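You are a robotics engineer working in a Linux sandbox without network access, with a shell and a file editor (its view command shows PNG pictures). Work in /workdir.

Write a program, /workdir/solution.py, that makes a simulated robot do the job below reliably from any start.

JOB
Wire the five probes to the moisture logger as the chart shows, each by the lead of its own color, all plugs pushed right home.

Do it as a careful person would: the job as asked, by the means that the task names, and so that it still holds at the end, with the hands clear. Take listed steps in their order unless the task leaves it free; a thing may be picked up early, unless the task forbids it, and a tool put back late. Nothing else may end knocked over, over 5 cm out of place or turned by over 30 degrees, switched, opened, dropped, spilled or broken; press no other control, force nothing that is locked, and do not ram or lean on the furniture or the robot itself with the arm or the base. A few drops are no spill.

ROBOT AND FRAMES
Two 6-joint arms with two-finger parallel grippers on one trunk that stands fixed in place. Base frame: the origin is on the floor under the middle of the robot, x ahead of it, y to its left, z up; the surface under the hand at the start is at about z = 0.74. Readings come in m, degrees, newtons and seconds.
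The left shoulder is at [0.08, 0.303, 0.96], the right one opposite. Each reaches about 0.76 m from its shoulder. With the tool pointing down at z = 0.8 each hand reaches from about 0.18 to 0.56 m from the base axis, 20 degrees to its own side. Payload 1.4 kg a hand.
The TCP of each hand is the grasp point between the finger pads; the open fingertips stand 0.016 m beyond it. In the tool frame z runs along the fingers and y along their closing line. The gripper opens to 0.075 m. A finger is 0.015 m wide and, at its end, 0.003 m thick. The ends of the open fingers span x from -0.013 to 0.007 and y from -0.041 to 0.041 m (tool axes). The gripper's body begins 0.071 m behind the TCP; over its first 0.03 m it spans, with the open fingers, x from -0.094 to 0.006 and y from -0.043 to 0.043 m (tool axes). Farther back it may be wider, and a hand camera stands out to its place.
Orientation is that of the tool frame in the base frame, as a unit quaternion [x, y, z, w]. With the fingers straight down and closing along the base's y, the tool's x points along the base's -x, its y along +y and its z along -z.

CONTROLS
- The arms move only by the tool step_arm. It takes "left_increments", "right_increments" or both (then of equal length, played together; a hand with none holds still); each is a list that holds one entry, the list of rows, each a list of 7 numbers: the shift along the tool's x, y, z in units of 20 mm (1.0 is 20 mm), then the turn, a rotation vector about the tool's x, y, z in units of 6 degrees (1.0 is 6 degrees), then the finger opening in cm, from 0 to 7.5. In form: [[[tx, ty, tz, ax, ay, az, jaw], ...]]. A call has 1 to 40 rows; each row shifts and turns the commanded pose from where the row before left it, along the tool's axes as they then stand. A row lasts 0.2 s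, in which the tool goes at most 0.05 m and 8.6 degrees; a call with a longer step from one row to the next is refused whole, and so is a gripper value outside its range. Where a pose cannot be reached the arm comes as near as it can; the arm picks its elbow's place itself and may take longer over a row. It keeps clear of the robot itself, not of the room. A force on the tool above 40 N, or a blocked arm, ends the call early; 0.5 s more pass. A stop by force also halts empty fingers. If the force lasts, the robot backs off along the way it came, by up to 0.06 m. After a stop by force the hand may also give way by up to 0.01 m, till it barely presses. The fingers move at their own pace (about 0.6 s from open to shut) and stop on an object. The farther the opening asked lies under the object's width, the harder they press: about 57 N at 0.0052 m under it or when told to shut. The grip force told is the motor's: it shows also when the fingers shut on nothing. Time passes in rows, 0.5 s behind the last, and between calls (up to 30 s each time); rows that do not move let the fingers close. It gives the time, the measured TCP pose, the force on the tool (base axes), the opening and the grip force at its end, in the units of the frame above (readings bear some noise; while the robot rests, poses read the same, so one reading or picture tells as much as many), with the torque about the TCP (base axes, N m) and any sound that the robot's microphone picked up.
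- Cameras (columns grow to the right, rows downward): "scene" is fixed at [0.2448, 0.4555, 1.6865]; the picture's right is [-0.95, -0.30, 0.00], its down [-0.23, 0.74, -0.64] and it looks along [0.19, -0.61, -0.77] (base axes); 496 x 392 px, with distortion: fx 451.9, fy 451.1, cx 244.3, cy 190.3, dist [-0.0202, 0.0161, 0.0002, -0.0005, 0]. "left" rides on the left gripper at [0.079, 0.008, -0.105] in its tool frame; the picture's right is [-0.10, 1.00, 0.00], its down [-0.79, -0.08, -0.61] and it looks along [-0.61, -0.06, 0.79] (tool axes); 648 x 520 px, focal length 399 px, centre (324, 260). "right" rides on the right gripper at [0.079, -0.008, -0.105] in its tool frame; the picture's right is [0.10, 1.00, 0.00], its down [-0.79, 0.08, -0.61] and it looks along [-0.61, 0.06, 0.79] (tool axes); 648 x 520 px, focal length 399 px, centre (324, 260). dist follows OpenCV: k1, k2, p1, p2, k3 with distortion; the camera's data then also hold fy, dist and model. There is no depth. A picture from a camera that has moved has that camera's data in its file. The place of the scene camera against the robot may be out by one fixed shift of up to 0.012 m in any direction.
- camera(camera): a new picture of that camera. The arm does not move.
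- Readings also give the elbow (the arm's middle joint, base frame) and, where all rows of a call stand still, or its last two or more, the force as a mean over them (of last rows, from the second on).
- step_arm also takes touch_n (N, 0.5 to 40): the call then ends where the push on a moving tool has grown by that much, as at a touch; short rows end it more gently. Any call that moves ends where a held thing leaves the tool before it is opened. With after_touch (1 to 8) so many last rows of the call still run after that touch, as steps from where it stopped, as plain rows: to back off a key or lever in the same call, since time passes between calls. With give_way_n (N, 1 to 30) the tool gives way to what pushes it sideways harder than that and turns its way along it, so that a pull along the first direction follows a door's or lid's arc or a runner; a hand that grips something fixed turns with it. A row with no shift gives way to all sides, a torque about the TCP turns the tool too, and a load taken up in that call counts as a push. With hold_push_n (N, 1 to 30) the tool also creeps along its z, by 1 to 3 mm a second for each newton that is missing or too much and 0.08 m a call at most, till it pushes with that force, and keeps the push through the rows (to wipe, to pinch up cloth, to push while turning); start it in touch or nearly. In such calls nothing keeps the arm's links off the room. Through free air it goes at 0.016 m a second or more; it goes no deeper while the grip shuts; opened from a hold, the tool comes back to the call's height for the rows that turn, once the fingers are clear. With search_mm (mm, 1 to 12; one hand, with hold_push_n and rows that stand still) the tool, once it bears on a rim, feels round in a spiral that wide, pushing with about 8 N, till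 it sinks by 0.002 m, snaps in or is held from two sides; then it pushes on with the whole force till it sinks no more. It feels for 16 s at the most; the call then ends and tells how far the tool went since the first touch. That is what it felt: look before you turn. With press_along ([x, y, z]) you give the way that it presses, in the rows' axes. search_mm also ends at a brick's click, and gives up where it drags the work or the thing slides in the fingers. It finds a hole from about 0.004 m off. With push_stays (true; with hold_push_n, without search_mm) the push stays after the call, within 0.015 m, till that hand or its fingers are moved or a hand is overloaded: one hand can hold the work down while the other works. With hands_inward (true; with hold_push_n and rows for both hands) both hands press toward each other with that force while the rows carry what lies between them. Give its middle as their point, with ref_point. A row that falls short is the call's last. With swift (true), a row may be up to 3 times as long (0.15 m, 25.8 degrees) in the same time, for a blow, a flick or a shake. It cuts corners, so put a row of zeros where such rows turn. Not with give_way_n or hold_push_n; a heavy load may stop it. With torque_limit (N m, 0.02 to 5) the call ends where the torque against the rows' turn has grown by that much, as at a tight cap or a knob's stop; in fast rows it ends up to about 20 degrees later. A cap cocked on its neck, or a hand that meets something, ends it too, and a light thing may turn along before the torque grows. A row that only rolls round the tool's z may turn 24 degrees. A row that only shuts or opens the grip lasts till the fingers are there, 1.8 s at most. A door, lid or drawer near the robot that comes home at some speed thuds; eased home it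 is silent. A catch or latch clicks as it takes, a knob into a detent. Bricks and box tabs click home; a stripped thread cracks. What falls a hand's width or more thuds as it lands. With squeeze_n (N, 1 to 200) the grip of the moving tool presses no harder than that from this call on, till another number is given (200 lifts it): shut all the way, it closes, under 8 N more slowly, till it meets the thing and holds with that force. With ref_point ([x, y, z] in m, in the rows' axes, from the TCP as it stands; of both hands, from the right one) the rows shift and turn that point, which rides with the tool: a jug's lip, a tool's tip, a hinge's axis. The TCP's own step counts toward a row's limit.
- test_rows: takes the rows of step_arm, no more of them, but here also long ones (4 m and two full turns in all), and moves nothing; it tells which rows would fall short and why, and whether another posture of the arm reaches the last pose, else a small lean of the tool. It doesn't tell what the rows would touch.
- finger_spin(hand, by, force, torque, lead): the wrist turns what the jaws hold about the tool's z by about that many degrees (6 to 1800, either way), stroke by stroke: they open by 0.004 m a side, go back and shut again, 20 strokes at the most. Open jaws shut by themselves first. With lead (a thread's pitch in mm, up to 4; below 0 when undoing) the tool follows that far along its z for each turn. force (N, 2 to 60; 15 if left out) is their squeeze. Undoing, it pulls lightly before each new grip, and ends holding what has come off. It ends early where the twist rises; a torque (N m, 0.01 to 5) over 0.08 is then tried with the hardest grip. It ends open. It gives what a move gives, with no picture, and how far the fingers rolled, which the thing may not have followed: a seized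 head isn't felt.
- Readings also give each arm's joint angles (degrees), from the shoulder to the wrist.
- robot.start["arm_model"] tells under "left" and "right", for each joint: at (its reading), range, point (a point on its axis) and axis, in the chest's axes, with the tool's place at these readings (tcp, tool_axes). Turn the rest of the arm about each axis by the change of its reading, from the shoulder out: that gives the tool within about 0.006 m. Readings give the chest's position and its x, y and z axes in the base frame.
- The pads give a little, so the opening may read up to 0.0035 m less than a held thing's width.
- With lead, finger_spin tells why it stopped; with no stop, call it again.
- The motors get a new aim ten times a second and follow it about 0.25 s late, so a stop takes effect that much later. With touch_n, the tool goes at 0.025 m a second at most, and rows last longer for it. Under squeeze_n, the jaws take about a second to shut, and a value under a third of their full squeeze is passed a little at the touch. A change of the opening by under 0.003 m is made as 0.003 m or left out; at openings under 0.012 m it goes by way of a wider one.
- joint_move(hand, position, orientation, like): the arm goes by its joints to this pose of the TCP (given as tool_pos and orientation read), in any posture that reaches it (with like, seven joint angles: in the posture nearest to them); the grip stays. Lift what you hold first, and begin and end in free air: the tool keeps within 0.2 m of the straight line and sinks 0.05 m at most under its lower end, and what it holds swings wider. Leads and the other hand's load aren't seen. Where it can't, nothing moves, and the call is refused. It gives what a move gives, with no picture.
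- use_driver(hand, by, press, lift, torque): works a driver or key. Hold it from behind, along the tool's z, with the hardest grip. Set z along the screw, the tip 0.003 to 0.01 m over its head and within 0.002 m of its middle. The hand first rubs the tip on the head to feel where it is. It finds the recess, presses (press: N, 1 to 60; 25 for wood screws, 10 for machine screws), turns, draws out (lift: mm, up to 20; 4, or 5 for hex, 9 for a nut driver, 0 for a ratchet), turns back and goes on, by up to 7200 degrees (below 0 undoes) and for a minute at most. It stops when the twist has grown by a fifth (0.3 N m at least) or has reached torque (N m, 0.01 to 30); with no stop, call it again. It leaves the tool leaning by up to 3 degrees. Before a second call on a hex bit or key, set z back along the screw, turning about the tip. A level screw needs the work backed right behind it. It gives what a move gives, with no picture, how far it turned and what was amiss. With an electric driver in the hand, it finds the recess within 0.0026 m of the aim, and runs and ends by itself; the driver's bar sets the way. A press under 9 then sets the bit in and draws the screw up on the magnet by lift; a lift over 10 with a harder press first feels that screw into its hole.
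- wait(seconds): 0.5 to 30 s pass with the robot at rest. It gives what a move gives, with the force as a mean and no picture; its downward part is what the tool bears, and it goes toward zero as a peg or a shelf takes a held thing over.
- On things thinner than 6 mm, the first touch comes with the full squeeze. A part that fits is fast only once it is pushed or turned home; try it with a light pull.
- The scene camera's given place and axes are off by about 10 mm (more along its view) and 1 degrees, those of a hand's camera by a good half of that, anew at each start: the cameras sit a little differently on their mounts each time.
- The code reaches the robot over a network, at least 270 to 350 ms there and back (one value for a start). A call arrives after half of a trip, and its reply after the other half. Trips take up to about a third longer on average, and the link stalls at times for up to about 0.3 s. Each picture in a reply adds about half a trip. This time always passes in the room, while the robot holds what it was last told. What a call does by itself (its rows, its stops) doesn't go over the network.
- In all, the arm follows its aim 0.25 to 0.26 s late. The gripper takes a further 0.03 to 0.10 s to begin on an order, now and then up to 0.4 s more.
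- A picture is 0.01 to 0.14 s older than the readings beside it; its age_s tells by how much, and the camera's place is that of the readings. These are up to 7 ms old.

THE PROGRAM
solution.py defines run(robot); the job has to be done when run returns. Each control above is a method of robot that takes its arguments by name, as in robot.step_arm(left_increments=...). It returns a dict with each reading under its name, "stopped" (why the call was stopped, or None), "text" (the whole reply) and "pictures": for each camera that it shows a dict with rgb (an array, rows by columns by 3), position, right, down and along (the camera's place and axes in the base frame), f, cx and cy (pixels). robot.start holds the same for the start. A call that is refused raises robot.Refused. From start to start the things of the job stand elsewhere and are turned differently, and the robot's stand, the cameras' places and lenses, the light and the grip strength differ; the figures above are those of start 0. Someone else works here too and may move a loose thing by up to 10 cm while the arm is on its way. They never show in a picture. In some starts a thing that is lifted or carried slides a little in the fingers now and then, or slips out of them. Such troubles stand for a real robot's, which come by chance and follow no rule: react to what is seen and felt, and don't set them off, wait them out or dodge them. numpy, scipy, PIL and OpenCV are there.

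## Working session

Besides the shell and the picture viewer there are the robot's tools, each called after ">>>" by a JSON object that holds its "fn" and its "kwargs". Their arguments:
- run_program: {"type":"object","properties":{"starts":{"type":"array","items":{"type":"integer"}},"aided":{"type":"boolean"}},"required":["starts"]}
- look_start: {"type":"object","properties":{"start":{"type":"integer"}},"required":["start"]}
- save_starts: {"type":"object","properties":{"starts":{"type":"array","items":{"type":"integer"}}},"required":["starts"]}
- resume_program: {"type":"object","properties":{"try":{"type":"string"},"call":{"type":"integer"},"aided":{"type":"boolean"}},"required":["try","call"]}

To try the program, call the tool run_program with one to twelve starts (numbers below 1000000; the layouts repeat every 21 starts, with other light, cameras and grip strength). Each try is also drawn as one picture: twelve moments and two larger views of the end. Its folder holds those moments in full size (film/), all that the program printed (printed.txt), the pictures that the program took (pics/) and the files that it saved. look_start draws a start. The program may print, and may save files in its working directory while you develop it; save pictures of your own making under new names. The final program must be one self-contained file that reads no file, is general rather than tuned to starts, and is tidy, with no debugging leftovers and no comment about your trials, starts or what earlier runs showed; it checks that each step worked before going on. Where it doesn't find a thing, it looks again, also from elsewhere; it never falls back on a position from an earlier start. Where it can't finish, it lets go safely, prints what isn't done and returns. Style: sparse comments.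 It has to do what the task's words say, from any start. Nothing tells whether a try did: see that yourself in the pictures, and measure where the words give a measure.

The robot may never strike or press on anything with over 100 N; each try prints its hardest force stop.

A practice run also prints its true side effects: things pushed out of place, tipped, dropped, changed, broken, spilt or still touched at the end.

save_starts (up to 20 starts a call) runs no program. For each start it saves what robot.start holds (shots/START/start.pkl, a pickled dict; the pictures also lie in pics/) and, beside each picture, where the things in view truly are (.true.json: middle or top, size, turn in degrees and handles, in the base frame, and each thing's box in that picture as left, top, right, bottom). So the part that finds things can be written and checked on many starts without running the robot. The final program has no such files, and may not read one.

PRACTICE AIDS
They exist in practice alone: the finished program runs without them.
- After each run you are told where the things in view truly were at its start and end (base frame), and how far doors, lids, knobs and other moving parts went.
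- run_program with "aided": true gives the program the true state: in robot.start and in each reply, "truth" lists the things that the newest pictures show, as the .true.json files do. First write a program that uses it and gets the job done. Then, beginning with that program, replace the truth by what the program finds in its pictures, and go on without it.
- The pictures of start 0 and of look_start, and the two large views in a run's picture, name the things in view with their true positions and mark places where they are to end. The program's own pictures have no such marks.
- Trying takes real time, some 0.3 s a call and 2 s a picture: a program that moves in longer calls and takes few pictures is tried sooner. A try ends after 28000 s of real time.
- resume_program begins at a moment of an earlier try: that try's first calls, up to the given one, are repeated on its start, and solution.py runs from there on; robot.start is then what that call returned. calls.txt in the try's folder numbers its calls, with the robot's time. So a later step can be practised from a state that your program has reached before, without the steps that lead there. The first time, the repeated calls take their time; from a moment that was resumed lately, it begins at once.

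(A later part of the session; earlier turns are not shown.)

```bash
cd /workdir && cat src/bench.py
```

```text
def outside(a, b):
    return np.hypot(np.maximum(a, 0), np.maximum(b, 0)) + np.minimum(np.maximum(a, b), 0)


class Bench:
    """Where the logger and the probes stand, and which plugs are in."""

    def __init__(self):
        self.logger = None
        self.sockets, self.homes = {}, {}
        self.block_yaw = 0.0
        self.wiring = {}
        self.seated = set()
        self.tried, self.doubted, self.stalled = [], [], []
        self.plugs = {colour: [] for colour in COLOURS}
        self.cords = {colour: np.zeros((0, 3)) for colour in COLOURS}
        self.places = {colour: [] for colour in COLOURS}
        self.ground = self.chart = self.lid_pattern = None

    def ports(self, logger=None):
        x, y, yaw = self.logger if logger is None else logger
        return np.array([x, y, PORT_Z]) + np.outer(np.arange(-2, 3) * PORT_PITCH, [np.cos(yaw), np.sin(yaw), 0])

    def set_ports(self, points):
        along = points[-1] - points[0]
        self.logger = np.r_[points.mean(axis=0)[:2], np.arctan2(along[1], along[0])]

    def boxes(self):
        """The logger and the wood block: middle, long axis, half length, half width, top."""
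        along = heading(np.degrees(self.logger[2]))
        return [(flat(self.logger) - PORT_SETBACK * np.cross(UP, along), along, 0.12, 0.0425, PORT_Z),
                (flat(self.sockets["green"]), heading(self.block_yaw), 0.07, 0.0475, PROBE_TOP)]

    def lid(self, skew=0, margin=0):
        half = 0.126 + margin, 0.048 + margin
        return level_grid(at_height(self.logger, PORT_Z), np.degrees(self.logger[2]) + skew, half, 0.001)

    def posts(self):
        """All that is round: middle, radius, top."""
        posts = [(hole, 0.008, hole[2] + 0.042) for hole in (self.hole(*key) for key in self.seated)]
        for colour, socket in self.sockets.items():
            posts.append((socket, SOCKET_RADIUS, SOCKET_Z))
            if colour == "white":
                posts += [(socket, 0.029, PROBE_TOP), (socket, 0.052, TABLE + 0.008)]
            elif colour != "green":
                posts.append((socket, 0.05, PROBE_TOP))
        return posts

    def hole(self, colour, end):
        return self.sockets[colour] if end == "probe" else self.ports()[self.wiring[colour]]

    def anchor(self, colour):
        """The top of the one plug of this lead that is in, or None."""
        return next((self.hole(*key) + 0.04 * UP for key in self.seated if key[0] == colour), None)

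    def tug(self, colour, places):
        """The cost of the pull on the seated plug of a lead when the other is brought to these places."""
        span = lengths(flat(places - (places if self.anchor(colour) is None else self.anchor(colour))))
        return np.where(span < 0.38, 200 * np.maximum(span - 0.3, 0), np.inf)

    def expect(self, colour, *places):
        """Forget how a lead lay, and note where to look for it."""
        self.plugs[colour], self.cords[colour] = [], np.zeros((0, 3))
        self.places[colour] = [at_height(place, TABLE) for place in places]

    def lead_room(self, colour, points):
        """The distance of points from the other leads."""
        others = [c for c in COLOURS if c != colour]
        plugs = [centre + np.outer([-0.02, 0, 0.02], axis) for c in others for centre, axis in self.plugs[c]]
        return np.minimum(distances(points, [self.cords[c] for c in others]), distances(points, plugs) - 0.01)

    def clearance(self, points, chart=True):
        """The distance of points from the nearest thing on the table."""
        sides = [(lengths((points - middle)[..., :2]) - radius, top) for middle, radius, top in self.posts()]
        for middle, along, long, wide, top in self.boxes():
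            a, b = abs((points - middle) @ along) - long, abs((points - middle) @ np.cross(UP, along)) - wide
            sides.append((outside(a, b), top))
        room = np.min([outside(side, points[..., 2] - top) for side, top in sides], axis=0)
        if chart and self.chart is not None:
            room = np.minimum(room, self.mapped(self.chart, points) + 0.3 * (points[..., 2] - TABLE))
        return room

    def litter_room(self, points, but):
        """The level distance of each set of points from the loose plugs, leaving out the plug at the given place."""
        room = np.ones(len(points))
        for centre, axis in itertools.chain(*self.plugs.values()):
            offset = points - centre
            gap = outside(abs(offset @ axis) - 0.018, abs(offset @ np.cross(UP, axis)) - PLUG_RADIUS).min(axis=1)
            room = np.where(lengths(but - centre) > 0.006, np.minimum(room, gap), room)
        return room

    def walls(self):
        """Places at the foot of upright faces to lever a pin against, the way into the face, and how little they are liked."""
        for light, (middle, along, long, wide, _) in enumerate(self.boxes()):
            across, drift = np.cross(UP, along), middle - self.homes.setdefault(light, middle)
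            for normal, depth, side, half in ((along, long, across, wide), (across, wide, along, min(long, 0.105))):
                half -= 0.015 + 0.012 * light
                for sign, shift, skew in itertools.product((-1, 1), np.linspace(-half, half, 7), (0, 15, -15)):
                    yield (middle + sign * depth * normal + shift * side + TABLE * UP, turn(UP * np.radians(skew)) @ normal * -sign,
                           5 * light + 35 * abs(shift) + abs(skew) / 6 + 400 * shortfall(sign * normal @ drift, -0.012))
        for colour, socket in self.sockets.items():
            for angle in range(0, 360, 15) if colour not in ("green", "white") else ():
                yield at_height(socket, TABLE) + 0.05 * heading(angle), -heading(angle), 2

    def in_sight(self, view, points):
        """Whether nothing stands between the camera and these points."""
        rise = (view.origin - points) / (view.origin[2] - points[..., 2:])
        seen = np.min([self.clearance(points + rise * h, False) for h in (0.006, 0.02, 0.035, 0.045, 0.06)], axis=0) > 0
        if self.chart is not None:
            seen &= (self.mapped(self.chart, points) > 0) & (self.mapped(self.ground, points) > -0.012)
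        return seen

    @staticmethod
    def mapped(grid, points):
        return sample(grid, (points[..., 1::-1] - MAP_CORNER[::-1]) / MAP_CELL)

    def footing(self, points):
        """How much free table there is round these points."""
        return np.minimum(self.clearance(points), self.mapped(self.ground, points))

    def note(self, view):
        """Bring the places of the probes and the logger up to date with a picture."""
        for colour, uv in find_sockets(view):
            socket = view.on_plane(uv, SOCKET_Z)
            if ((colour, "probe") not in self.seated and norm(socket - view.origin) < 0.4
                    and 0.01 < norm(socket - self.sockets[colour]) < 0.13):
                log('  SOCKET MOVED', view.n, colour, socket * 1000)
                self.sockets[colour] = socket
        self.track_logger(view)

    def empty_holes(self, view):
        """Which of the holes that should have a plug in them are seen to be empty."""
        seen = [(colour, "port", uv, PORT_Z) for uv in find_rings(view) for colour in COLOURS]
        seen += [(colour, "probe", uv, SOCKET_Z) for colour, uv in find_sockets(view)]
        return self.seated & {(colour, end) for colour, end, uv, z in seen
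                              if norm(view.on_plane(uv, z) - self.hole(colour, end)) < 0.01}

    def shown(self, view, points):
        return view.shows(points) & self.in_sight(view, points) & (lengths(points - view.origin) < 0.42)

    def track_logger(self, view):
        """Find the lid's print in a picture and follow the logger if it has moved. False if it is not found."""
        def fit(skew, reach):
            return (*match(pattern(view, self.lid(skew, reach)), self.lid_pattern), skew)

        if view.shows(self.lid()).mean() < 0.2 or norm(view.origin - self.ports()[2]) > 0.45:
            return False
        score, shift, skew = fit(0, 0.008)
        log('  lid', view.n, round(float(score), 2), shift, 'share', view.shows(self.lid()).mean().round(2))
        if score < 0.44:
            score, shift, skew = max((fit(skew, 0.14) for skew in range(-30, 31, 3)), key=lambda f: f[0] - abs(f[2]) / 300)
            log('  lid wide', round(float(score), 2), shift, skew)
        if score > 0.44 and (skew or norm(shift) > 6):
            yaw = self.logger[2] + np.radians(skew)
            self.logger = np.r_[self.logger[:2] + (turn(UP * yaw) @ np.r_[shift, 0])[:2] / 1000, yaw]
            log('  LOGGER MOVED', self.logger * 1000)
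        return score > 0.44

    def map_table(self, views):
        """Distances to the table's rim and to the foot of the chart, and how the wood block is turned."""
        points = np.dstack(np.meshgrid(*(np.arange(n) * MAP_CELL + c for n, c in zip(MAP_SIZE, MAP_CORNER)),
                                       [TABLE], indexing="ij"))
        bare = np.any([view.shows(points) & (sample(view.table, view.project(points)) > 0.5) for view in views], axis=0)
        disc = cv2.getStructuringElement(cv2.MORPH_ELLIPSE, (9, 9))
        room = self.clearance(points, False)
        top = cv2.morphologyEx(np.uint8(bare | (room < 0.015)), cv2.MORPH_OPEN, np.ones((3, 3)))
        top = cv2.morphologyEx(top, cv2.MORPH_CLOSE, disc)
        behind = points[..., 0] > self.logger[0] + 0.12
        top[behind & (room < 0.06)] = 1
        labels = cv2.connectedComponents(top)[1]
        top = labels == np.median(labels[room < 0])

        def distance(mask):
            inner, outer = (cv2.distanceTransform(np.uint8(m), cv2.DIST_L2, 5) for m in (mask, ~mask))
            return (inner - outer) * MAP_CELL

        self.ground = distance(top)
        self.chart = distance(top | (points[..., 0] < self.logger[0] + 0.22) | (abs(points[..., 1] - self.logger[1]) > 0.4))
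        self.turn_block(views)

    def turn_block(self, views):
        rim = np.array([(a * 0.066, b * 0.0435, 0) for a in np.linspace(-1, 1, 13) for b in np.linspace(-1, 1, 9)
                        if max(abs(a), abs(b)) == 1])
        yaws = np.arange(0, 180, 1.5)
        points = at_height(self.sockets["green"], PROBE_TOP) + rim @ turns(UP, np.radians(yaws)).transpose(0, 2, 1)
        misses = sum(np.sum(view.shows(points) & (sample(view.shade("wood"), view.project(points)) < 0), axis=1)
                     for view in views if view.shows(self.sockets["green"]))
        if np.ndim(misses):
            self.block_yaw = yaws[sum(np.roll(misses, k) * (6 - abs(k)) for k in range(-5, 6)).argmin()]

    def guess_sockets(self, sights):
        """Place the probes roughly. False if one is missing."""
        middle = self.ports()[2]
        for colour in COLOURS:
            points = np.reshape([view.on_plane(uv, SOCKET_Z) for view, _, sockets, _ in sights
                                 for c, uv in sockets if c == colour], (-1, 3))
            points = points[(lengths(points - middle) < 0.5) & (abs(points[:, 0] - middle[0]) < 0.26)]
            if len(points):
                close = lengths(points[:, None] - points) < 0.04
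                self.sockets[colour] = np.median(points[close[close.sum(axis=1).argmax()]], axis=0)
        return len(self.sockets) == len(COLOURS)

    def calibrate(self, arms, tips, sights, loose):
        """Fit the errors of the arms and cameras together with the places of the ports, sockets and plugs."""
        things = [(c, "socket", socket) for c, socket in self.sockets.items()]
        things += [(c, "plug", centre) for c, plugs in self.plugs.items() for centre, _ in plugs]
        places = np.array([place for _, _, place in things]).reshape(-1, 3)
        marks = []
        for view, rings, sockets, plugs in sights:
            seen = []
            for kind, found, reach in (("socket", sockets, 0.05 if loose else 0.015), ("plug", plugs, 0.02)):
                for colour, uv in found:
                    gaps = [(norm(view.on_plane(uv, place[2]) - place), k) for k, (*name, place) in enumerate(things)
                            if name == [colour, kind]]
                    if gaps and min(gaps)[0] < reach:
                        seen.append((5 + min(gaps)[1], uv))
            points = view.on_plane(rings, PORT_Z)
            row = row_of_ports(points)
            if row is not None:
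                seen += enumerate(rings[row])
            elif not loose:
                gaps = lengths(points[:, None] - self.ports())
                seen += [(gap.argmin(), uv) for gap, uv in zip(gaps, rings) if gap.min() < 0.012]
            if seen:
                marks.append((view, [k for k, _ in seen], np.array([uv for _, uv in seen])))
        errors = np.r_[np.radians([1, 1, 1, 2, 1.5, 3]), [0.01] * 3, np.radians([0.7] * 3), 0.008, 0.004, 0.003]
        spread = np.r_[errors, errors, 0.1, 0.1, 0.3, [0.1] * 2 * len(places)]
        prior = np.r_[np.zeros(30), self.logger, places[:, :2].ravel()]

        @functools.lru_cache(4)
        def cameras(arm, _):
            return {view: arm.eye(*arm.pose(view.q)) for view, _, _ in marks if view.arm is arm}

        def misses(x):
            arms[0].errors, arms[1].errors, self.logger, places[:, :2] = x[:15], x[15:30], x[30:33], x[33:].reshape(-1, 2)
            points, out = np.vstack([self.ports(), places]), [(x - prior) / spread]
            for view, which, uv in marks:
                view.origin, view.axes = cameras(view.arm, view.arm.errors.tobytes())[view]
                out.append((view.project(points[which]) - uv).ravel())
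            for view, uv in tips:
                view.origin, view.axes = view.arm.eye(np.zeros(3), np.eye(3))
                out.append((view.project(FINGERTIPS) - uv).ravel())
            return np.concatenate(out)

        fit = least_squares(misses, np.r_[arms[0].errors, arms[1].errors, prior[30:]], x_scale=spread,
                            loss="soft_l1" if loose else "cauchy", f_scale=2.0, max_nfev=25)
        left = misses(fit.x)[len(prior):]
        self.sockets = dict(zip(self.sockets, places))
        for view, *_ in sights:
            view.place()
        log('calibrated', len(left), np.median(abs(left)).round(2), np.mean(abs(left) > 3).round(2), self.logger * 1000, {c: s[:2] * 1000 for c, s in self.sockets.items()})
        for arm in arms: log(arm.side, np.degrees(arm.errors[:6]), arm.errors[6:9] * 1000, np.degrees(arm.errors[9:12]), arm.errors[12:] * 1000)
```

```bash
cd /workdir && cat src/plan.py
```

```text
def hand_points():
    """Points on the shut fingers, the gripper's body and the camera (tool axes), and the finger each moves with."""
    z, flank, thick = np.array(FINGER[::-1]).T
    points = []
    for h in np.linspace(0.016, -0.054, 8):
        back = np.interp(h, z, flank)
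        points += [(x, sign * np.interp(h, z, thick), h, sign)
                   for x in np.linspace(0.007, back, 2 - int(back / 0.02)) for sign in (-1, 1)]
    points += itertools.product(np.linspace(-0.094, 0.006, 6), np.linspace(-0.05, 0.05, 6), (-0.062, -0.1), [0])
    points += [(x, y, z, 0) for x, z in ((0.03, -0.085), (0.055, -0.088), (0.08, -0.09), (0.1, -0.1), (0.108, -0.125))
               for y in (-0.028, -0.01, 0.01, 0.028)]
    return np.array(points)[:, :3], np.outer(np.array(points)[:, 3], [0, 0.5, 0])


HAND, HAND_OPENS = hand_points()


def hand_at(p, R, opening):
    return p[..., None, :] + (HAND + np.multiply.outer(opening, HAND_OPENS)) @ np.swapaxes(R, -1, -2)


def hand_room(bench, points):
    return np.minimum(bench.clearance(points).min(axis=-1), points[..., HAND[:, 2] < -0.02, 2].min(axis=-1) - TABLE)


def grasp_pose(centre, axis, part, tilt):
    """The pose that pinches a level part with the fingertips down on what it lies on."""
    R = np.stack([axis, np.cross(axis, UP), 0 * axis - UP], axis=-1) @ tilt
    corners = np.array([(x, y * (part.radius + 0.003), 0.016) for x in (-0.004, 0.007) for y in (-1, 1)])
    up = R[..., 2, :]
    depth = (part.height + (up @ corners.T).min(axis=-1)) / up[..., 2]
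    return centre - part.setback * axis - depth[..., None] * R[..., 2], R


def one_rod(centre, axis):
    return centre[None], axis[None], np.zeros(1)


def batches(costs, possible, size):
    """The indices of the possible choices, the cheapest first, in parts of that size."""
    order = np.argsort(costs)
    order = order[possible[order]][:40 * size]
    return [order[k:k + size] for k in range(0, len(order), size)]


def plan_grasp(arm, bench, rods, part, angles):
    """The cheapest grasp of one of the rods (middles, axes, costs) at one of the angles (skew, lean, pitch, cost)."""
    centres, axes, costs = (np.repeat(item, len(angles), axis=0) for item in rods)
    tilts = np.tile(Rot.from_euler("ZXY", angles[:, :3], degrees=True).as_matrix(), (len(rods[0]), 1, 1))
    p, R = grasp_pose(centres, axes, part, tilts)
    above = p - HOVER * R[..., 2]
    margin = np.minimum(arm.margin(p, R), arm.margin(above, R))
    costs = costs + np.tile(angles[:, 3], len(rods[0])) + 0.3 * shortfall(margin, 10)
    costs += sum(20 * (lengths(centres - part.setback * axes - place) < 0.015) for place in bench.tried)
    best = Grasp(np.inf)
    for some in batches(costs, margin > 2, 100):
        if costs[some[0]] > best.cost:
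            break
        for spare, penalty in ((0.018, 0), (0.011, 2)):
            skew = np.arctan2(abs(tilts[some, 0, 1]), abs(tilts[some, 1, 1]))
            opening = np.minimum((2 * part.radius + spare + 0.01 * np.sin(skew)) / np.cos(skew), 0.055)
            low = hand_at(p[some] + 0.005 * UP * (part is CORD), R[some], opening)
            room = np.minimum(hand_room(bench, low), hand_room(bench, hand_at(above[some], R[some], opening)))
            room = np.minimum(room, bench.litter_room(low[:, :8], centres[some]) + 0.002)
            total = np.where(room > 0.002, costs[some] + penalty + 600 * shortfall(room, 0.012), np.inf)
            if total.min() < best.cost:
                k = some[total.argmin()]
                best = Grasp(total.min(), arm, centres[k], axes[k], part, tilts[k], opening[total.argmin()], angles, k // len(angles))
    return best


def pivot_path(wall, held, goal, shares, lever=LEVER):
    """Poses that carry the pinch up and toward a wall, round the pin's tip, from one angle of the plug to another.

    wall holds the place of the tip, the way into the wall and how far the hand leans at first, once or for many walls.
    The plug ends just so steep that its pin, and not its body, touches the wall.
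    """
    tip, inward, first = wall
    share = np.reshape(shares, (-1,) + (1,) * np.ndim(tip))
    lean = np.radians(first + (goal + STEEPEST - 92 - first) * share ** 2)
    slope = np.radians(STEEPEST + (first + 90 - held - STEEPEST) * (1 - share) ** 2)
    x, z = inward * np.cos(lean) - UP * np.sin(lean), -UP * np.cos(lean) - inward * np.sin(lean)
    R = np.stack([x, np.cross(z, x), z], axis=-1)
    pinch = UP * (0.005 * share + lever * np.sin(slope)) - inward * (lever * np.cos(slope) + PIN_RADIUS * np.sin(slope))
    return tip + pinch - R @ PINCH, R


def plan_pivot(arm, bench, colour, held, goal, start):
    """The cheapest wall at which a plug, held at that angle to the fingers, can be levered round to the goal."""
    styles = ((0, 0.009), (9, 0.009), (18, 0.009), (9, 0.019), (18, 0.019))
    feet, inward, costs, flatter, height = (np.array(part) for part in zip(*(
        wall + style for wall, style in itertools.product(bench.walls(), styles))))
    walls = feet + np.outer(height, UP), inward, (max(held - 60, goal + STEEPEST - 92) - flatter)[:, None]
    costs += flatter / 7 + 150 * (height - 0.009) + 15 * lengths(flat(feet - start)) + bench.tug(colour, feet)
    costs += 200 * shortfall(bench.lead_room(colour, feet - 0.02 * inward), 0.02)
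    costs += sum(4 * (lengths(flat(feet - place)) < 0.05) for place in bench.stalled)
    p, R = pivot_path(walls, held, goal, np.linspace(0, 1, 4))
    p, R = np.vstack([p, p[[0, 3]] - 0.025 * inward + [[0 * UP], [0.05 * UP]]]), R[[0, 1, 2, 3, 0, 3]]
    margin = arm.margin(p.reshape(-1, 3), R.reshape(-1, 3, 3)).reshape(len(p), -1).min(axis=0)
    costs += 0.3 * shortfall(margin, 10)
    best = np.inf, None
    for part in batches(costs, margin > 3, 30):
        if costs[part[0]] >= best[0]:
            break
        room = bench.clearance(hand_at(p[:, part], R[:, part], 0.013))
        room = np.min([room[..., HAND[:, 2] < -0.02].min(axis=(0, 2)), room[4].min(axis=1),
                       bench.clearance(walls[0][part] - 0.05 * inward[part]) - 0.02], axis=0)
        total = np.where(room > 0.002, costs[part] + 400 * shortfall(room, 0.01), np.inf)
        if total.min() < best[0]:
            best = total.min(), [item[part[total.argmin()]] for item in walls]
    return best


def plan_seat(arm, bench, hole, plug, trail):
    """The cost and the axes of the best way to hold a plug (tip and axis in the tool's axes) upright over a hole."""
    upright = frame(-UP, unit(arm.base - flat(hole))) @ frame(plug[1], np.array([1.0, 0, 0])).T
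    rolls = np.arange(-100, 101, 10)
    R = turns(UP, np.radians(rolls)) @ upright
    p = hole - R @ plug[0]
    margin = np.minimum(arm.margin(p + 0.025 * UP, R), arm.margin(p - 0.04 * UP, R))
    room = bench.clearance(hand_at(p - PIN_LENGTH * UP, R, 0.024)[:, HAND[:, 2] < -0.02]).min(axis=-1)
    costs = abs(rolls) / 60 + 2 * (1 + R[:, :, 0] @ trail) + 0.3 * np.maximum(15 - margin, 0) + 300 * np.maximum(0.02 - room, 0)
    costs[(margin < 2) | (room < 0.002)] = np.inf
    return costs.min(), R[costs.argmin()]


def held_at(angle):
    """The tip and the axis, in the tool's axes, of a plug that points so many degrees away from the fingers."""
    axis = turn([0, np.radians(angle), 0]) @ UP
    return PINCH + (LEVER - 0.002) * axis, axis


def gripped(grasp):
    tip, axis = held_at(np.sign(grasp.tilt[0, 0]) * np.degrees(np.arccos(grasp.tilt[0, 2])))
    return tip + grasp.part.setback * axis, axis


def grasp_angles(skews, leans, pitches, extra):
    """Rows of skew, lean, pitch and cost. Fingers that both lean and point back reach only the top of a rod."""
    angles = np.array(list(itertools.product(skews, leans, pitches)), float)
    slant, lean, pitch = abs(np.sin(np.radians(angles[:, 0]))), abs(angles[:, 1]), angles[:, 2]
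    return np.column_stack([angles, (3 + lean / 2) * slant + 6 * slant ** 2 + extra(slant, lean, pitch)])


SKEWS = np.array([0, 18, -18, 36, -36, 52, -52])
CORD_ANGLES = grasp_angles(
    np.r_[SKEWS, SKEWS + 180], (0, 8, -8, 15, -15), (0, 12, -12, 24, -24, -36),
    lambda slant, lean, pitch: (lean / 4.5) ** 2 + abs(pitch) / 15 + shortfall(pitch, -12) * (0.1 + 2 * slant + lean / 8))
PLUG_ANGLES = grasp_angles(
    np.r_[SKEWS, SKEWS + 180], (0, 8, -8, 16, -16, 24, -24), (0, 12, -12, 24, -24, -33, 31),
    lambda slant, lean, pitch: (lean / 12) ** 2 + abs(pitch) / 15 + 20 * ((lean > 8) & (pitch < -12)))
NECK_ANGLES = np.vstack([grasp_angles(
    SKEWS[:3] + back, range(-42, 43, 7), pitches,
    lambda slant, lean, pitch: 6 + (lean / 22) ** 4 + abs(pitch) / 15 + shortfall(pitch, -12) * lean / 40)
    for back, pitches in ((0, (-12, 0, 10, 18, 25, 31)), (180, (0, -12, -24, -33)))])
PIN_FIRST_ANGLES = grasp_angles(
    range(-36, 37, 12), range(-12, 13, 6), (-15, -8, 0, 8, 15, 22),
    lambda slant, lean, pitch: (lean / 6) ** 2 + abs(pitch - 15) / 10 + shortfall(pitch, 0) / 2 + 20 * ((lean > 8) & (pitch < -12)))


def roll_of(arm):
    p, R = arm.pose()
    return roll_to(arm, p, turn(np.cross(-UP, R[:, 2])).T @ R[:, 0])


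def roll_to(arm, p, toward):
    """The roll, within the wrist's range, that turns the camera from the base's side to that side."""
    inward = unit(arm.base - flat(p))
    return np.clip(np.arctan2(np.cross(inward, toward)[2], inward @ toward), -1.88, 1.88)


def hanging_pose(arm, p, roll):
    """The pose at p, or nearer to the base if need be, that leans away from the base no more than it must."""
    inward = unit(arm.base - flat(p))
    R = turns(np.cross(UP, inward), np.radians(np.arange(121))) @ frame(-UP, turn(UP * roll) @ inward)
    for back in np.arange(0, 0.3, 0.01):
        margin = arm.margin(p + back * inward, R)
        if margin.max() > 4:
            break
    return p + back * inward, R[np.minimum(margin, 12).argmax()]


def glide(arm, start, end, count):
    """Hanging poses from one point and roll to another, starting and ending gently."""
    shares = 0.5 - 0.5 * np.cos(np.linspace(0, np.pi, count + 1)[1:])
    return [hanging_pose(arm, x[:3], x[3]) for x in np.r_[start] + np.outer(shares, np.r_[end] - np.r_[start])]


def dangling(arm, point, roll, plug):
    """The hanging pose at which the cord of a held plug comes down from that point."""
    return hanging_pose(arm, point + 0.06 * flat(hanging_pose(arm, point, roll)[1] @ plug[1]), roll)


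def overreach(arm, points):
    return 200 * np.maximum(lengths(points - arm.kin.point[1]) - 0.71, 0)


def lanes(bench, length, gaps, skews, straights=(1,)):
    """Lines of points that lead away from the logger's ends; after a straight part they bend away from the robot."""
    middle, along = bench.boxes()[0][:2]
    back = np.cross(UP, along)
    sign, gap, shift, skew, straight = np.array(list(itertools.product(
        (-1, 1), gaps, np.linspace(-0.06, 0.06, 9), skews, straights))).T[..., None, None]
    bend = np.radians(skew) + np.clip((np.arange(0, length, LANE_STEP)[:, None] - straight) / 0.07, 0, 1.7)
    steps = LANE_STEP * (sign * np.cos(bend) * along + np.sin(bend) * back)
    tips = middle + sign * (0.12 + gap) * along + shift * back + TABLE * UP
    return tips + np.cumsum(steps, axis=1) - steps


def pick_costs(centres, axes, seats):
    """How awkward it is to plug in plugs that lie about so. seats tells for each arm how awkward all but the grasp is."""
    costs = 0
    for near in axes @ turns(UP, np.radians([-18, 0, 18])):
        options = []
        for skew in SKEWS[:5]:
            pose = grasp_pose(centres + 0.015 * near, near, PLUG, Rot.from_euler("ZY", (skew, 10), degrees=True).as_matrix())
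            options += [min(seat, 30) + abs(skew) / 10 + np.clip(10 - arm.margin(*pose), 0, 16) for arm, seat in seats.items()]
        costs += np.min(options, axis=0) / 3
    return costs


def spot_costs(bench, colour, lines, seats):
    """How bad a place the start of each line is for the pin of a plug."""
    tips, outs, beds = lines[:, 0], (lines[:, 1] - lines[:, 0]) / LANE_STEP, (lines[:, :2] + lines[:, 1:3]) / 2
    costs = pick_costs(tips + LEVER * outs + PLUG_RADIUS * UP, -outs, seats)
    costs += 300 * shortfall(bench.footing(beds).min(axis=1), 0.06)
    costs += 400 * shortfall(bench.lead_room(colour, beds).min(axis=1), 0.035)
    return costs + 30 * lengths(flat(tips - bench.hole(colour, "port"))) + 15 * lengths(flat(tips - bench.hole(colour, "probe")))


def resting_pose(arm, bench, line, plug):
    """The pose and the roll that put a held plug, or else a cord, down at the start of a line; None if there are none."""
    out = unit(line[1] - line[0])
    toward = np.cross(UP, out) * np.sign(out[1]) if plug is None else -out * np.sign(plug[1][0])
    place = line[0] + (LEVER if plug is None else norm(plug[0] - PINCH)) * out + 0.02 * UP
    roll = roll_to(arm, place, toward)
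    p, R = hanging_pose(arm, place, roll)
    if plug is not None:
        ends = np.array([plug[0], plug[0] - 0.014 * plug[1], plug[0] - 0.045 * plug[1], [0, 0, 0.016]]) @ R[2]
        p[2] = TABLE - np.min(ends - [0, 0.005, 0.005, 0.001])
    if (norm(flat(p - place)) < 0.005 and R[:, 0] @ toward > 0.7 and arm.margin(np.array([p, p + 0.08 * UP]), R).min() > 2
            and hand_room(bench, hand_at(p, R, 0.024)) > 0.004):
        return (p, R), roll
    return None


def plan_place(arm, bench, colour, plug, seats):
    """The best way to put the loose plug of a lead down beside the logger, its cord running back to the seated one."""
    lines = lanes(bench, 0.125, (0.08, 0.11, 0.14, 0.18, 0.22, 0.26), range(-180, 180, 20))
    back = flat(bench.anchor(colour) - lines[:, 1])
    bend = np.arccos(np.clip(np.sum(back * (lines[:, 1] - lines[:, 0]), axis=1) / lengths(back) / LANE_STEP, -1, 1))
    costs = spot_costs(bench, colour, lines, seats) + 60 * shortfall(bench.mapped(bench.ground, lines[:, 3:]).min(axis=1), 0.11)
    costs += bench.tug(colour, lines[:, 2]) + 80 * shortfall(lengths(back), 0.23) + 3 * bend ** 2
    best = Lay(np.inf)
    for k in np.argsort(costs)[:400]:
        if costs[k] >= best.cost:
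            break
        rest = resting_pose(arm, bench, lines[k], plug)
        if rest and costs[k] + 30 * (1 + rest[0][1][2, 2]) < best.cost:
            best = Lay(costs[k] + 30 * (1 + rest[0][1][2, 2]), [rest[0]], rest[1], lines[k, :2])
    return best


def plan_lay(arm, bench, colour, plug, seats):
    """The best way to lay out a whole lead that hangs by one plug, or else by its cord, along the table's front."""
    lines = lanes(bench, LEAD_LENGTH, (0.04, 0.06, 0.09), (-12, 0, 12), (0.2, 0.26, 0.32, 0.38, 0.44))
    slopes = lines + np.outer(LANE_STEP * np.arange(lines.shape[1]) - 0.045, UP)
    costs = spot_costs(bench, colour, lines, seats) + overreach(arm, slopes).max(axis=1) / 2
    for weight, room, wanted in ((300, bench.mapped(bench.ground, lines), 0.08), (200, bench.clearance(lines[:, 3:]), 0.04),
                                 (200, bench.lead_room(colour, lines), 0.04)):
        costs += weight * shortfall(room.min(axis=1), wanted + 0.03 * (plug is None))
    for k in np.argsort(costs)[:200]:
        rest = resting_pose(arm, bench, lines[k], plug)
        if rest:
            pose, roll = rest
            poses = [hanging_pose(arm, p, roll) if plug is None else dangling(arm, p, roll, plug) for p in slopes[k, :3:-1]]
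            return Lay(costs[k], poses + [pose], roll, lines[k])
    return Lay(np.inf)


def beds(bench, colour, end, seats):
    """Lines round one hole of a lead on which its other plug may come to rest: their costs, points and ways out."""
    outs = circle(1.0, 180)
    lines = at_height(bench.hole(colour, end), TABLE) + np.linspace(0.27, 0.42, 6)[:, None] * outs[:, None]
    room = np.minimum(bench.clearance(lines), bench.mapped(bench.ground, lines) - 0.01)
    costs = 300 * shortfall(room.min(axis=1), 0.08) + 400 * shortfall(bench.lead_room(colour, lines).min(axis=1), 0.04)
    costs += 50 * np.maximum(lines[:, 3, 0] - bench.logger[0] - 0.05, 0) + pick_costs(lines[:, 1] + PLUG_RADIUS * UP, outs, seats)
    costs += sum(1.5 * (outs @ unit(flat(bench.hole(*key) - bench.hole(colour, end))) > 0.9) for key in bench.seated)
    return costs + 5 * lengths(flat(lines[:, 3] - bench.hole(colour, other(end)))), lines, outs


def plan_trail(arm, bench, colour, end, plug, seats):
    """The best way to bring a lead that hangs by one plug down to that plug's hole, the rest trailing on the table."""
    costs, lines, outs = beds(bench, colour, end, seats)
    costs += overreach(arm, lines[:, -1] + 0.45 * UP)
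    k, hole = costs.argmin(), bench.hole(colour, end)
    roll = roll_to(arm, hole, -outs[k])
    poses = [dangling(arm, p, roll, plug) for p in np.linspace(lines[k, -1] + 0.45 * UP, hole + 0.12 * UP, 14)]
    return Lay(costs[k], poses, roll, lines[k])


def plan_draw(arm, bench, colour, end, way, side, seats):
    """The best way to lay out the loose plug of a lead whose other plug is in, with the cord held so far from that.

    The loose end leaves the fingers on that side of the tool's x.
    """
    best, foot = Lay(np.inf), at_height(bench.anchor(colour), TABLE)
    for cost, line, out in sorted(zip(*beds(bench, colour, other(end), seats)), key=lambda bed: bed[0])[:40]:
        place = foot + (way - 0.11) * out + 0.035 * UP
        roll = roll_to(arm, place, side * out)
        p, R = hanging_pose(arm, place, roll)
        while hand_room(bench, hand_at(p, R, 0.024)) < 0.01:
            p = p + 0.01 * UP
        cost += 100 * norm(p - place) + 30 * (1 + R[2, 2])
        if cost < best.cost:
            best = Lay(cost, [hanging_pose(arm, foot + (way - 0.06) * out + 0.15 * UP, roll), (p, R)], roll, line)
    return best


def cord_rods(bench, cord, axes, way, others, best_way):
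    """Where a traced cord may be pinched: level rods that point along it, their costs, and the way to each."""
    offsets, further = cord - cord[:, None], way - way[:, None]
    near = lengths(offsets) < 0.02
    sense = np.sum(near * further * np.sum(offsets * axes[:, None], axis=2), axis=1)
    level = flat(axes) * np.where(sense < 0, -1, 1)[:, None]
    room = np.minimum(bench.clearance(cord), cord[:, 2] - TABLE)
    centres = cord - np.outer(np.minimum(room - CORD_RADIUS, 0.012), UP)
    costs = 80 * abs(way - best_way) + 15 * axes[:, 2] ** 2 + 15 * np.any(near & (abs(further) > 0.06), axis=1)
    costs += 1500 * shortfall(distances(centres, others), 0.025) + 3 * (centres[:, 2] > TABLE + 0.008)
    some = np.unique(np.rint(cord / 0.015), axis=0, return_index=True)[1]
    return (centres[some], level[some] / lengths(level[some])[:, None], costs[some]), way[some]


def sliding_poses(arm, bench, tips):
    """The cost and the poses that lead the shut fingertips through these points, leaning no more than they must."""
    leans, best = np.arange(0, 46, 3), (np.inf, None)
    for roll in np.radians([-100, -60, 0, 60, 100]):
        poses = []
        for tip in tips:
            inward = unit(arm.base - flat(tip))
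            R = turns(np.cross(UP, inward), np.radians(leans)) @ frame(-UP, turn(UP * roll) @ inward)
            p = tip - R @ FINGERTIPS.mean(axis=0)
            reached = np.minimum(arm.margin(p, R), arm.margin(p + 0.03 * UP, R)) > 4
            if reached.any():
                poses.append((p[reached.argmax()], R[reached.argmax()]))
        if len(poses) == len(tips):
            room = min(hand_room(bench, hand_at(p, R, 0.0)) for p, R in poses)
            cost = 20 * (1 + poses[0][1][2, 2]) + 400 * max(0.015 - room, 0)
            if room > 0.005 and cost < best[0]:
                best = cost, poses
    return best


def plan_drag(arm, bench, cord, axes, way):
    """The best way to hook a cord with the shut fingers and to drag it over the table to where it can be grasped."""
    def trouble(points):
        return 150 * np.maximum(lengths(flat(points - arm.base)) - 0.52, 0) + 200 * shortfall(bench.footing(points), 0.06)

    some = np.unique(np.rint(cord / 0.02), axis=0, return_index=True)[1]
    some = some[(cord[some, 2] < TABLE + 0.008) & (abs(way[some] - way.max() / 2) < way.max() / 2 - 0.03)]
    node, angle, length = np.reshape(list(itertools.product(some, range(24), (0.05, 0.08, 0.11))), (-1, 3)).T
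    points, toward = at_height(cord[node.astype(int)], TABLE + 0.002), circle(1.0, 24)[angle.astype(int)]
    square = abs(np.cross(axes[node.astype(int)], toward)[:, 2])
    paths = np.linspace(points - toward * 0.02 / np.maximum(square, 0.7)[:, None], points + toward * length[:, None], 6, axis=1)
    costs = trouble(paths[:, -1]) + 10 * (1 - square) + sum(5 * (lengths(points - place) < 0.03) for place in bench.tried)
    possible = (square > 0.7) & (bench.footing(paths).min(axis=1) > 0.018) & (trouble(paths[:, -1]) < trouble(points) - 4)
    best = Lay(np.inf)
    for k, in batches(costs, possible, 1):
        cost, poses = sliding_poses(arm, bench, paths[k]) if costs[k] < best.cost else (np.inf, None)
        if costs[k] + cost < best.cost:
            best = Lay(costs[k] + cost, poses, None, np.array([points[k], paths[k, -1]]))
    return best
```

```bash
cd /workdir && sed -n 1,350p src/job.py
```

```text
class Unfinished(Exception):
    pass


class Job:
    def __init__(self, robot):
        self.robot = robot
        self.arms = [Arm(robot, side) for side in ("left", "right")]
        self.bench = Bench()
        self.busy = None

    def park(self, arm):
        outward = heading(60 * arm.sign)
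        p = arm.base + 0.3 * outward + 1.05 * UP
        arm.travel(p, arm.upright(p, -outward, 25))

    def use(self, arm):
        if self.busy not in (None, arm):
            self.park(self.busy)
            arm.settle()
        self.busy = arm
        return arm

    def nearest(self, point):
        return min(self.arms, key=lambda arm: norm(arm.base - flat(point)) - 0.06 * (arm is self.busy))

    def glance(self, target, distance=0.3, roll=0, arm=None):
        """A picture from above the target, or None if no arm gets there."""
        arm = arm or self.nearest(target)
        inward = unit(arm.base - flat(target))
        for lean, extra in sorted(itertools.product(range(0, 55, 6), range(-100, 101, 20)),
                                  key=lambda c: c[0] + abs(c[1]) / 2):
            R = arm.upright(target, turn(UP * np.radians(roll + extra)) @ inward, lean)
            eye, axes = arm.eye(np.zeros(3), R)
            sight = axes @ unit([0, -0.3, 1])
            p = target - sight * max(distance, (0.9 + eye[2] - target[2]) / max(-sight[2], 0.3)) - eye
            if arm.margin(p, R) > 4:
                arm.jaw = 7.5
                self.use(arm).travel(p, R)
                return arm.look()
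        return None

    def survey(self):
        """Find the logger, the probes, the table's rim and the leads, and calibrate both arms on the way."""
        bench, sights, tips = self.bench, [], []

        def note(view):
            if view is not None:
                sights.append((view, find_rings(view), find_sockets(view), []))

        self.use(self.arms[1])
        for arm in self.arms:
            for bearing, radius, lean in ((50, 0.3, 3), (30, 0.42, 10), (0, 0.42, 10), (0, 0.23, 0),
                                          (-40, 0.29, 3), (-32, 0.42, 10)):
                outward = heading(bearing * arm.sign)
                p = arm.base + radius * outward + UP
                self.use(arm).travel(p, arm.upright(p, -outward, lean))
                note(arm.look())
        for attempt in range(6):
            points = max((view.on_plane(rings, PORT_Z) for view, rings, *_ in sights[::-1]),
                         key=lambda points: len(points) + 10 * (row_of_ports(points) is not None))
            if row_of_ports(points) is not None:
                bench.set_ports(points[row_of_ports(points)])
                break
            if len(points):
                note(self.glance(np.median(points, axis=0), 0.36, (0, 40, -40)[attempt % 3]))
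        else:
            raise Unfinished("the logger was not found")
        ports = bench.ports()
        main = self.nearest(ports[2])
        for arm in sorted(self.arms, key=lambda arm: arm is main):
            if arm is main:
                shots = [(ports[0], 0.24, 70), (ports[1], 0.22, 10), (ports[2] + [0.06, 0, 0], 0.32, 0),
                         (ports[3], 0.22, -20), (ports[4], 0.24, -75)]
            else:
                end = ports[0 if arm.sign > 0 else 4]
                shots = [(end + [0.05, 0, 0], 0.3, 50), (end, 0.28, 0), (end + [0.1, 0.1 * arm.sign, 0], 0.28, -60)]
            for shot in [(ports[2] + [0.1, 0.48 * arm.sign, 0], 0.38, 0)] + shots:
                note(self.glance(*shot, arm))
            own = [view for view, *_ in sights if view.arm is arm]
            pixels = find_fingertips(own)
            if pixels is not None:
                tips.append((own[0], pixels))
        for roll, aside in itertools.product((40, -40, 0), (0, -0.28, 0.28)):
            if bench.guess_sockets(sights):
                break
            note(self.glance(ports[2] + [0.12, aside, 0], 0.26, roll))
        else:
            raise Unfinished("not every probe was found")
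        for loose in (True, False):
            bench.calibrate(self.arms, tips, sights, loose)
        views = [view for view, *_ in sights]
        bench.map_table(views)
        for colour in COLOURS:
            bench.plugs[colour] = merge_plugs(views, colour, bench)
            for view, _, _, plugs in sights:
                plugs += [(colour, view.project(centre)) for centre, *_ in find_plugs(view, colour, bench)]
        bench.calibrate(self.arms, tips, sights, False)
        bench.map_table(views)
        lid = bench.lid()
        bench.lid_pattern = pattern(max(views, key=lambda view: view.shows(lid).mean() - norm(view.origin - ports[2]) / 2), lid)
        for colour in COLOURS:
            bench.plugs[colour] = merge_plugs(views, colour, bench)
            bench.cords[colour] = trace_cord(find_cord(views, colour, bench, TABLE + 0.009, 0.6), None)[0]
            bench.places[colour] = [centre for centre, _ in bench.plugs[colour]] or list(bench.cords[colour][::50])
        for view in views:
            bench.note(view)
        self.study_chart(main)

    def study_chart(self, arm):
        for aside, lean in itertools.product((0, 0.15, -0.15, 0.3, -0.3), (38, 46)):
            outward = unit(flat(self.bench.ports()[2]) + [0.4, aside, 0] - arm.base)
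            p = arm.base + 0.36 * outward + 1.05 * UP
            arm.jaw = 0
            self.use(arm).travel(p, arm.upright(p, -outward, lean))
            self.bench.wiring = read_chart(arm.look())
            if self.bench.wiring:
                return
        raise Unfinished("the chart could not be read")

    def inspect(self, target, distance=0.3, rolls=(0,)):
        views = list(filter(None, (self.glance(target, distance, roll) for roll in rolls)))
        for view in views:
            self.bench.note(view)
        return views

    def spot_plugs(self, colour, views):
        bench = self.bench
        bench.plugs[colour] = merge_plugs(views, colour, bench)[:2 if bench.anchor(colour) is None else 1]
        bench.places[colour] = [centre for centre, _ in bench.plugs[colour]] or bench.places[colour]
        log('located', colour, *[str(c * 1000) + str(a[:2] * 100) for c, a in bench.plugs[colour]], len(views), 'views', views and true_all(views[0], colour, self))
        return views

    def locate(self, colour):
        """Look for the loose plugs of a lead where they are expected."""
        views = []
        for target in self.bench.places[colour]:
            if not any(self.bench.shown(view, target + circle(0.04, 8)).mean() > 0.7 for view in views):
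                views += self.inspect(target)
        return self.spot_plugs(colour, views)

    def traced(self, colour, views):
        """A cord's points, directions and ways; a loose lead is first taken to lie flat on the table."""
        anchor = self.bench.anchor(colour)
        for top, least in ((TABLE + 0.009, 0.6), (0.93, 1.0))[anchor is not None:]:
            cord, axes, way = trace_cord(find_cord(views, colour, self.bench, top, least), anchor)
            if way.max(initial=0) > 0.25:
                break
        return cord, axes, way

    def search(self, colour):
        """Follow the cord of a lead in pictures from three sides: from where it is expected, else all over the table."""
        bench, views, visited = self.bench, [], []
        anchor, known, middle = bench.anchor(colour), bench.places[colour], at_height(bench.ports()[2], TABLE)
        if anchor is None:
            grid = [middle + [x, y, 0] for x in (0, 0.27) for y in np.arange(-0.5, 0.51, 0.25)]
            targets = known + sorted(grid, key=lambda place: norm(place - (known + [middle])[0]))
        else:
            targets = [anchor + 0.25 * (place - anchor) for place in known[:1]] + [anchor] + known + list(anchor + circle(0.15, 4))
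        while targets and (anchor is None or len(views) < 9):
            target = targets.pop(0)
            if distances(flat(target), visited) < 0.08:
                continue
            visited.append(flat(target))
            first = self.inspect(target, 0.38)
            if first and cord_mask(first[0], colour).sum() > 150:
                views = views[-6:] + first + self.inspect(target, 0.38, (80, -80))
                cord, _, way = self.traced(colour, views)
                log('  traced', colour, [view.n for view in views], len(way), way.max(initial=0).round(2))
                if way.max(initial=0) > (0.25 if anchor is None else 0.38):
                    break
                targets[:0] = cord[np.argsort(way)[-1:]]
        return self.spot_plugs(colour, views)

    def seat_costs(self, colour, end):
        """For each arm: the cost of plugging into that hole, and the best angle between the plug and the fingers."""
        hole = self.bench.hole(colour, end)
        return {arm: min((plan_seat(arm, self.bench, hole, held_at(angle - 4), heading(0))[0] + (angle - 19) ** 2 / 30, angle)
                         for angle in range(22, 44, 3)) for arm in self.arms}

    def seats(self, colour, end):
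        """For each arm: the usual cost of standing a plug up and plugging it into that hole."""
        hole = self.bench.hole(colour, end)
        return {arm: cost + (plan_pivot(arm, self.bench, colour, 78, goal, hole)[0] if cost < np.inf else 0)
                for arm, (cost, goal) in self.seat_costs(colour, end).items()}

    def plan_plugging(self, colour, end):
        """The best way to pick up a plug of a lead and to stand it up for that hole: extra cost, grasp and angle."""
        bench, best = self.bench, (np.inf, None, None)
        usual = min(*self.seats(colour, end).values(), 30)
        for arm, (seat, goal) in self.seat_costs(colour, end).items():
            for centre, axis in bench.plugs[colour]:
                grasp = plan_grasp(arm, bench, one_rod(centre, axis), PLUG, PIN_FIRST_ANGLES)
                cost = seat + grasp.cost - usual
                if cost < best[0]:
                    cost += plan_pivot(arm, bench, colour, angle_of(gripped(grasp)), goal, centre)[0]
                    log('    option', arm.side, centre * 1000, 'seat', round(seat, 1), goal, 'grasp', round(grasp.cost, 1), 'usual', round(usual, 1), 'extra', round(cost, 1))
                    if cost < best[0]:
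                        best = cost, grasp, goal
        return best

    def plan_put_down(self, arm, colour, end, plug):
        plan = plan_lay if self.bench.anchor(colour) is None else plan_place
        return plan(arm, self.bench, colour, plug, self.seats(colour, end))

    def plan_by_plug(self, colour, end):
        """The best grasp of a plug or its neck for moving a lead."""
        best = np.inf, Grasp(np.inf)
        kinds = (PLUG, PLUG_ANGLES), (NECK, NECK_ANGLES)
        for kind, arm, (centre, axis) in itertools.product(kinds, self.arms, self.bench.plugs[colour]):
            grasp = plan_grasp(arm, self.bench, one_rod(centre, axis), *kind)
            if grasp.cost < best[0]:
                cost = grasp.cost + self.plan_put_down(arm, colour, end, gripped(grasp)).cost
                log('  by plug', arm.side, centre * 1000, *np.round([grasp.cost, cost], 1))
                if cost < best[0]:
                    best = cost, grasp
        return best[1]

    def plan_by_cord(self, colour, end, views, traced):
        """The best grasp of the cord for moving a lead, the way along the cord to it, and how to lay the lead out."""
        bench, anchor, best = self.bench, self.bench.anchor(colour), (np.inf, Grasp(np.inf), None, None)
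        others = [find_cord(views, c, bench) for c in COLOURS if c != colour]
        rods, ways = cord_rods(bench, *traced, others, traced[2].max() / 2 if anchor is None else 0.34)
        for arm in self.arms:
            grasp = plan_grasp(arm, bench, rods, CORD, CORD_ANGLES)
            if grasp.arm:
                lay = (self.plan_put_down(arm, colour, end, None) if anchor is None else
                       plan_draw(arm, bench, colour, end, ways[grasp.which], np.sign(grasp.tilt[0, 0]), self.seats(colour, end)))
                log('  by cord', arm.side, grasp.centre * 1000, *np.round([grasp.cost, lay.cost, ways[grasp.which]], 2))
                if grasp.cost + lay.cost < best[0]:
                    best = grasp.cost + lay.cost, grasp, ways[grasp.which], lay
        return best[1:]

    def sight_rod(self, view, colour, grasp, cord):
        """The middle and the axis of the plug or the piece of cord that is about to be grasped, or None."""
        if grasp.part is CORD:
            across = np.cross(UP, grasp.axis)
            shift = cord_shift(view, colour, grasp.centre + cord, across)
            return None if shift is None else (grasp.centre + shift * across, grasp.axis)
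        seen = [plug[:2] for plug in find_plugs(view, colour, self.bench)
                if plug[1] @ grasp.axis > 0.7 and norm(plug[0] - grasp.centre) < 0.02]
        return min(seen, key=lambda plug: norm(plug[0] - grasp.centre), default=None)

    def approach(self, grasp, colour):
        """Come down over a plug or a cord, looking at it twice. Gives the grasp as it then stands, or None."""
        bench, arm, cord = self.bench, self.use(grasp.arm), self.bench.cords[colour] - grasp.centre
        spot = grasp.centre - grasp.part.setback * grasp.axis
        doubts, tries = (sum(norm(place - spot) < 0.015 for place in places) for places in (bench.doubted, bench.tried))
        arm.settle()
        for gap, go in ((HOVER, arm.travel), (0.024, arm.move)):
            p, R = grasp_pose(grasp.centre, grasp.axis, grasp.part, grasp.tilt)
            arm.jaw = 100 * grasp.opening
            go(p - gap * R[:, 2], R)
            view = arm.look()
            seen = self.sight_rod(view, colour, grasp, cord[lengths(cord - 0.006 * UP) < 0.02])
            log('  seen', view.n, seen and ((seen[0] - grasp.centre) * 1000, seen[1][:2] * 100))
            if seen:
                grasp = grasp._replace(centre=seen[0], axis=seen[1])
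            if gap == HOVER and not (seen or doubts) and view.shows(grasp.centre + np.outer([-0.022, 0, 0.022], grasp.axis)).all():
                bench.doubted.append(spot)
                return None
            if gap == HOVER and grasp.part is PLUG and tries < 2 and crowding(view, grasp.centre, grasp.axis) > 0.16:
                log('! crowded')
                bench.tried.append(spot)
                return None
            if arm.margin(*grasp_pose(grasp.centre, grasp.axis, grasp.part, grasp.tilt)) < -1:
                alike = grasp.angles[np.cos(np.radians(grasp.angles[:, 0])) * grasp.tilt[0, 0] > 0]
                grasp = plan_grasp(arm, bench, one_rod(grasp.centre, grasp.axis), grasp.part, alike)
                log('! replan', round(grasp.cost, 1))
                if grasp.arm is None:
                    bench.tried.append(spot)
                    return None
        return grasp

    def pinch(self, grasp):
        """Set the fingers down round a part of a lead, shut them and lift it. False if they then hold nothing."""
        arm, part = grasp.arm, grasp.part
        p, R = grasp_pose(grasp.centre, grasp.axis, part, grasp.tilt)
        p = p + (0.008 * abs(grasp.tilt[0, 1]) - 0.002) * grasp.axis * (part is PLUG)
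        # A leaning hand shuts toward its lower finger, which stays where it stands on the table.
        p = p + R[:, 1] * np.clip(0.9 * R[2, 1], -0.5, 0.5) * min(grasp.opening / 2 - part.radius, 0.009)
        arm.move(p - 0.014 * R[:, 2], R, rest=1)
        if norm(np.cross(arm.pose()[0] - p, R[:, 2])) > 0.002:
            arm.inch(arm.joints(p - 0.012 * R[:, 2], R) - arm.q - arm.slack, 2)
        arm.move(p - 0.004 * UP, R, 0.006)
        if arm.pose()[0][2] < p[2] - 0.002:
            arm.move(p - 0.01 * UP, R, 0.006, 1)
        for _ in range(3 if grasp.centre[2] < TABLE + 0.008 else 0):
            if arm.rise(-0.004 - 0.004 * (abs(R[2, 1]) > 0.2)) > -0.002:
                break
        log('  off', R.T @ (arm.pose()[0] - p) * 1000)
        if abs(R[2, 1]) > 0.1 and part is not PLUG:
            arm.grip(1.25, squeeze_n=20)
            arm.rise(-0.006)
            log('  off2', R.T @ (arm.pose()[0] - p) * 1000, arm.look().n)
        arm.grip(0, squeeze_n=20)
        arm.grip(0, 2, squeeze_n=part.squeeze)
        log('  off3', R.T @ (arm.pose()[0] - p) * 1000)
        if arm.holds(part):
            arm.move(p - (HOVER if part is PLUG else 0.02) * R[:, 2], R, 0.015)
        log('  holds', arm.holds(part), arm.opening)
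        return arm.holds(part)

    def pick_up(self, planned, colour):
        """Take a lead by a plug or by its cord. Gives the grasp as it was made, or None."""
        log('grasp', planned.arm.side, planned.part.radius, planned.centre * 1000, 'cost', round(planned.cost, 1), Rot.from_matrix(planned.tilt).as_euler('ZXY', degrees=True), planned.opening)
        bench, grasp = self.bench, self.approach(planned, colour)
        if grasp and self.pinch(grasp):
            bench.expect(colour, *bench.places[colour])
            grasp.arm.tether = bench.anchor(colour)
            return grasp
        if grasp:
            bench.tried.append(planned.centre - planned.part.setback * planned.axis)
            self.let_go(grasp.arm)
        return None

    def let_go(self, arm):
        arm.held = arm.tether = None
        arm.grip(2.4)
        p, R = arm.pose()
        arm.move(p + 0.05 * UP, R, 0.012, 0)

    def lower(self, arm):
        """Bring what the arm may still hold down to just over whatever stands below it."""
        p, R = arm.pose()
        places = p - np.outer(np.arange(0, p[2] - TABLE - 0.045, 0.01), UP)
        if arm.holds() and len(places):
            free = (hand_room(self.bench, hand_at(places, R, 0.024)) > 0.03) & (arm.margin(places, R) > 0)
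            arm.move(places[max(np.cumprod(free).sum() - 1, 0)], R, 0.015)

    def leave(self, arm, colour, places):
        """Let go of a lead, which is to lie at these places, or else somewhere under the hand."""
        if places is None:
            self.lower(arm)
        self.bench.expect(colour, *([arm.tip()] + self.bench.places[colour][:2] if places is None else places))
        self.let_go(arm)

    def convey(self, arm, *stages):
        """Follow lists of poses one after the other. False as soon as the lead is lost."""
        for poses in stages:
            arm.follow([pose for a, b in zip([arm.pose()] + poses, poses) for pose in arm.line(a, b, 0.022)], 4)
            if not arm.holds():
                log('! LOST')
                return False
        return True

    def hoist(self, arm, lay):
        """Lift a loose lead till it hangs clear of everything, swing it over and let it down."""
```

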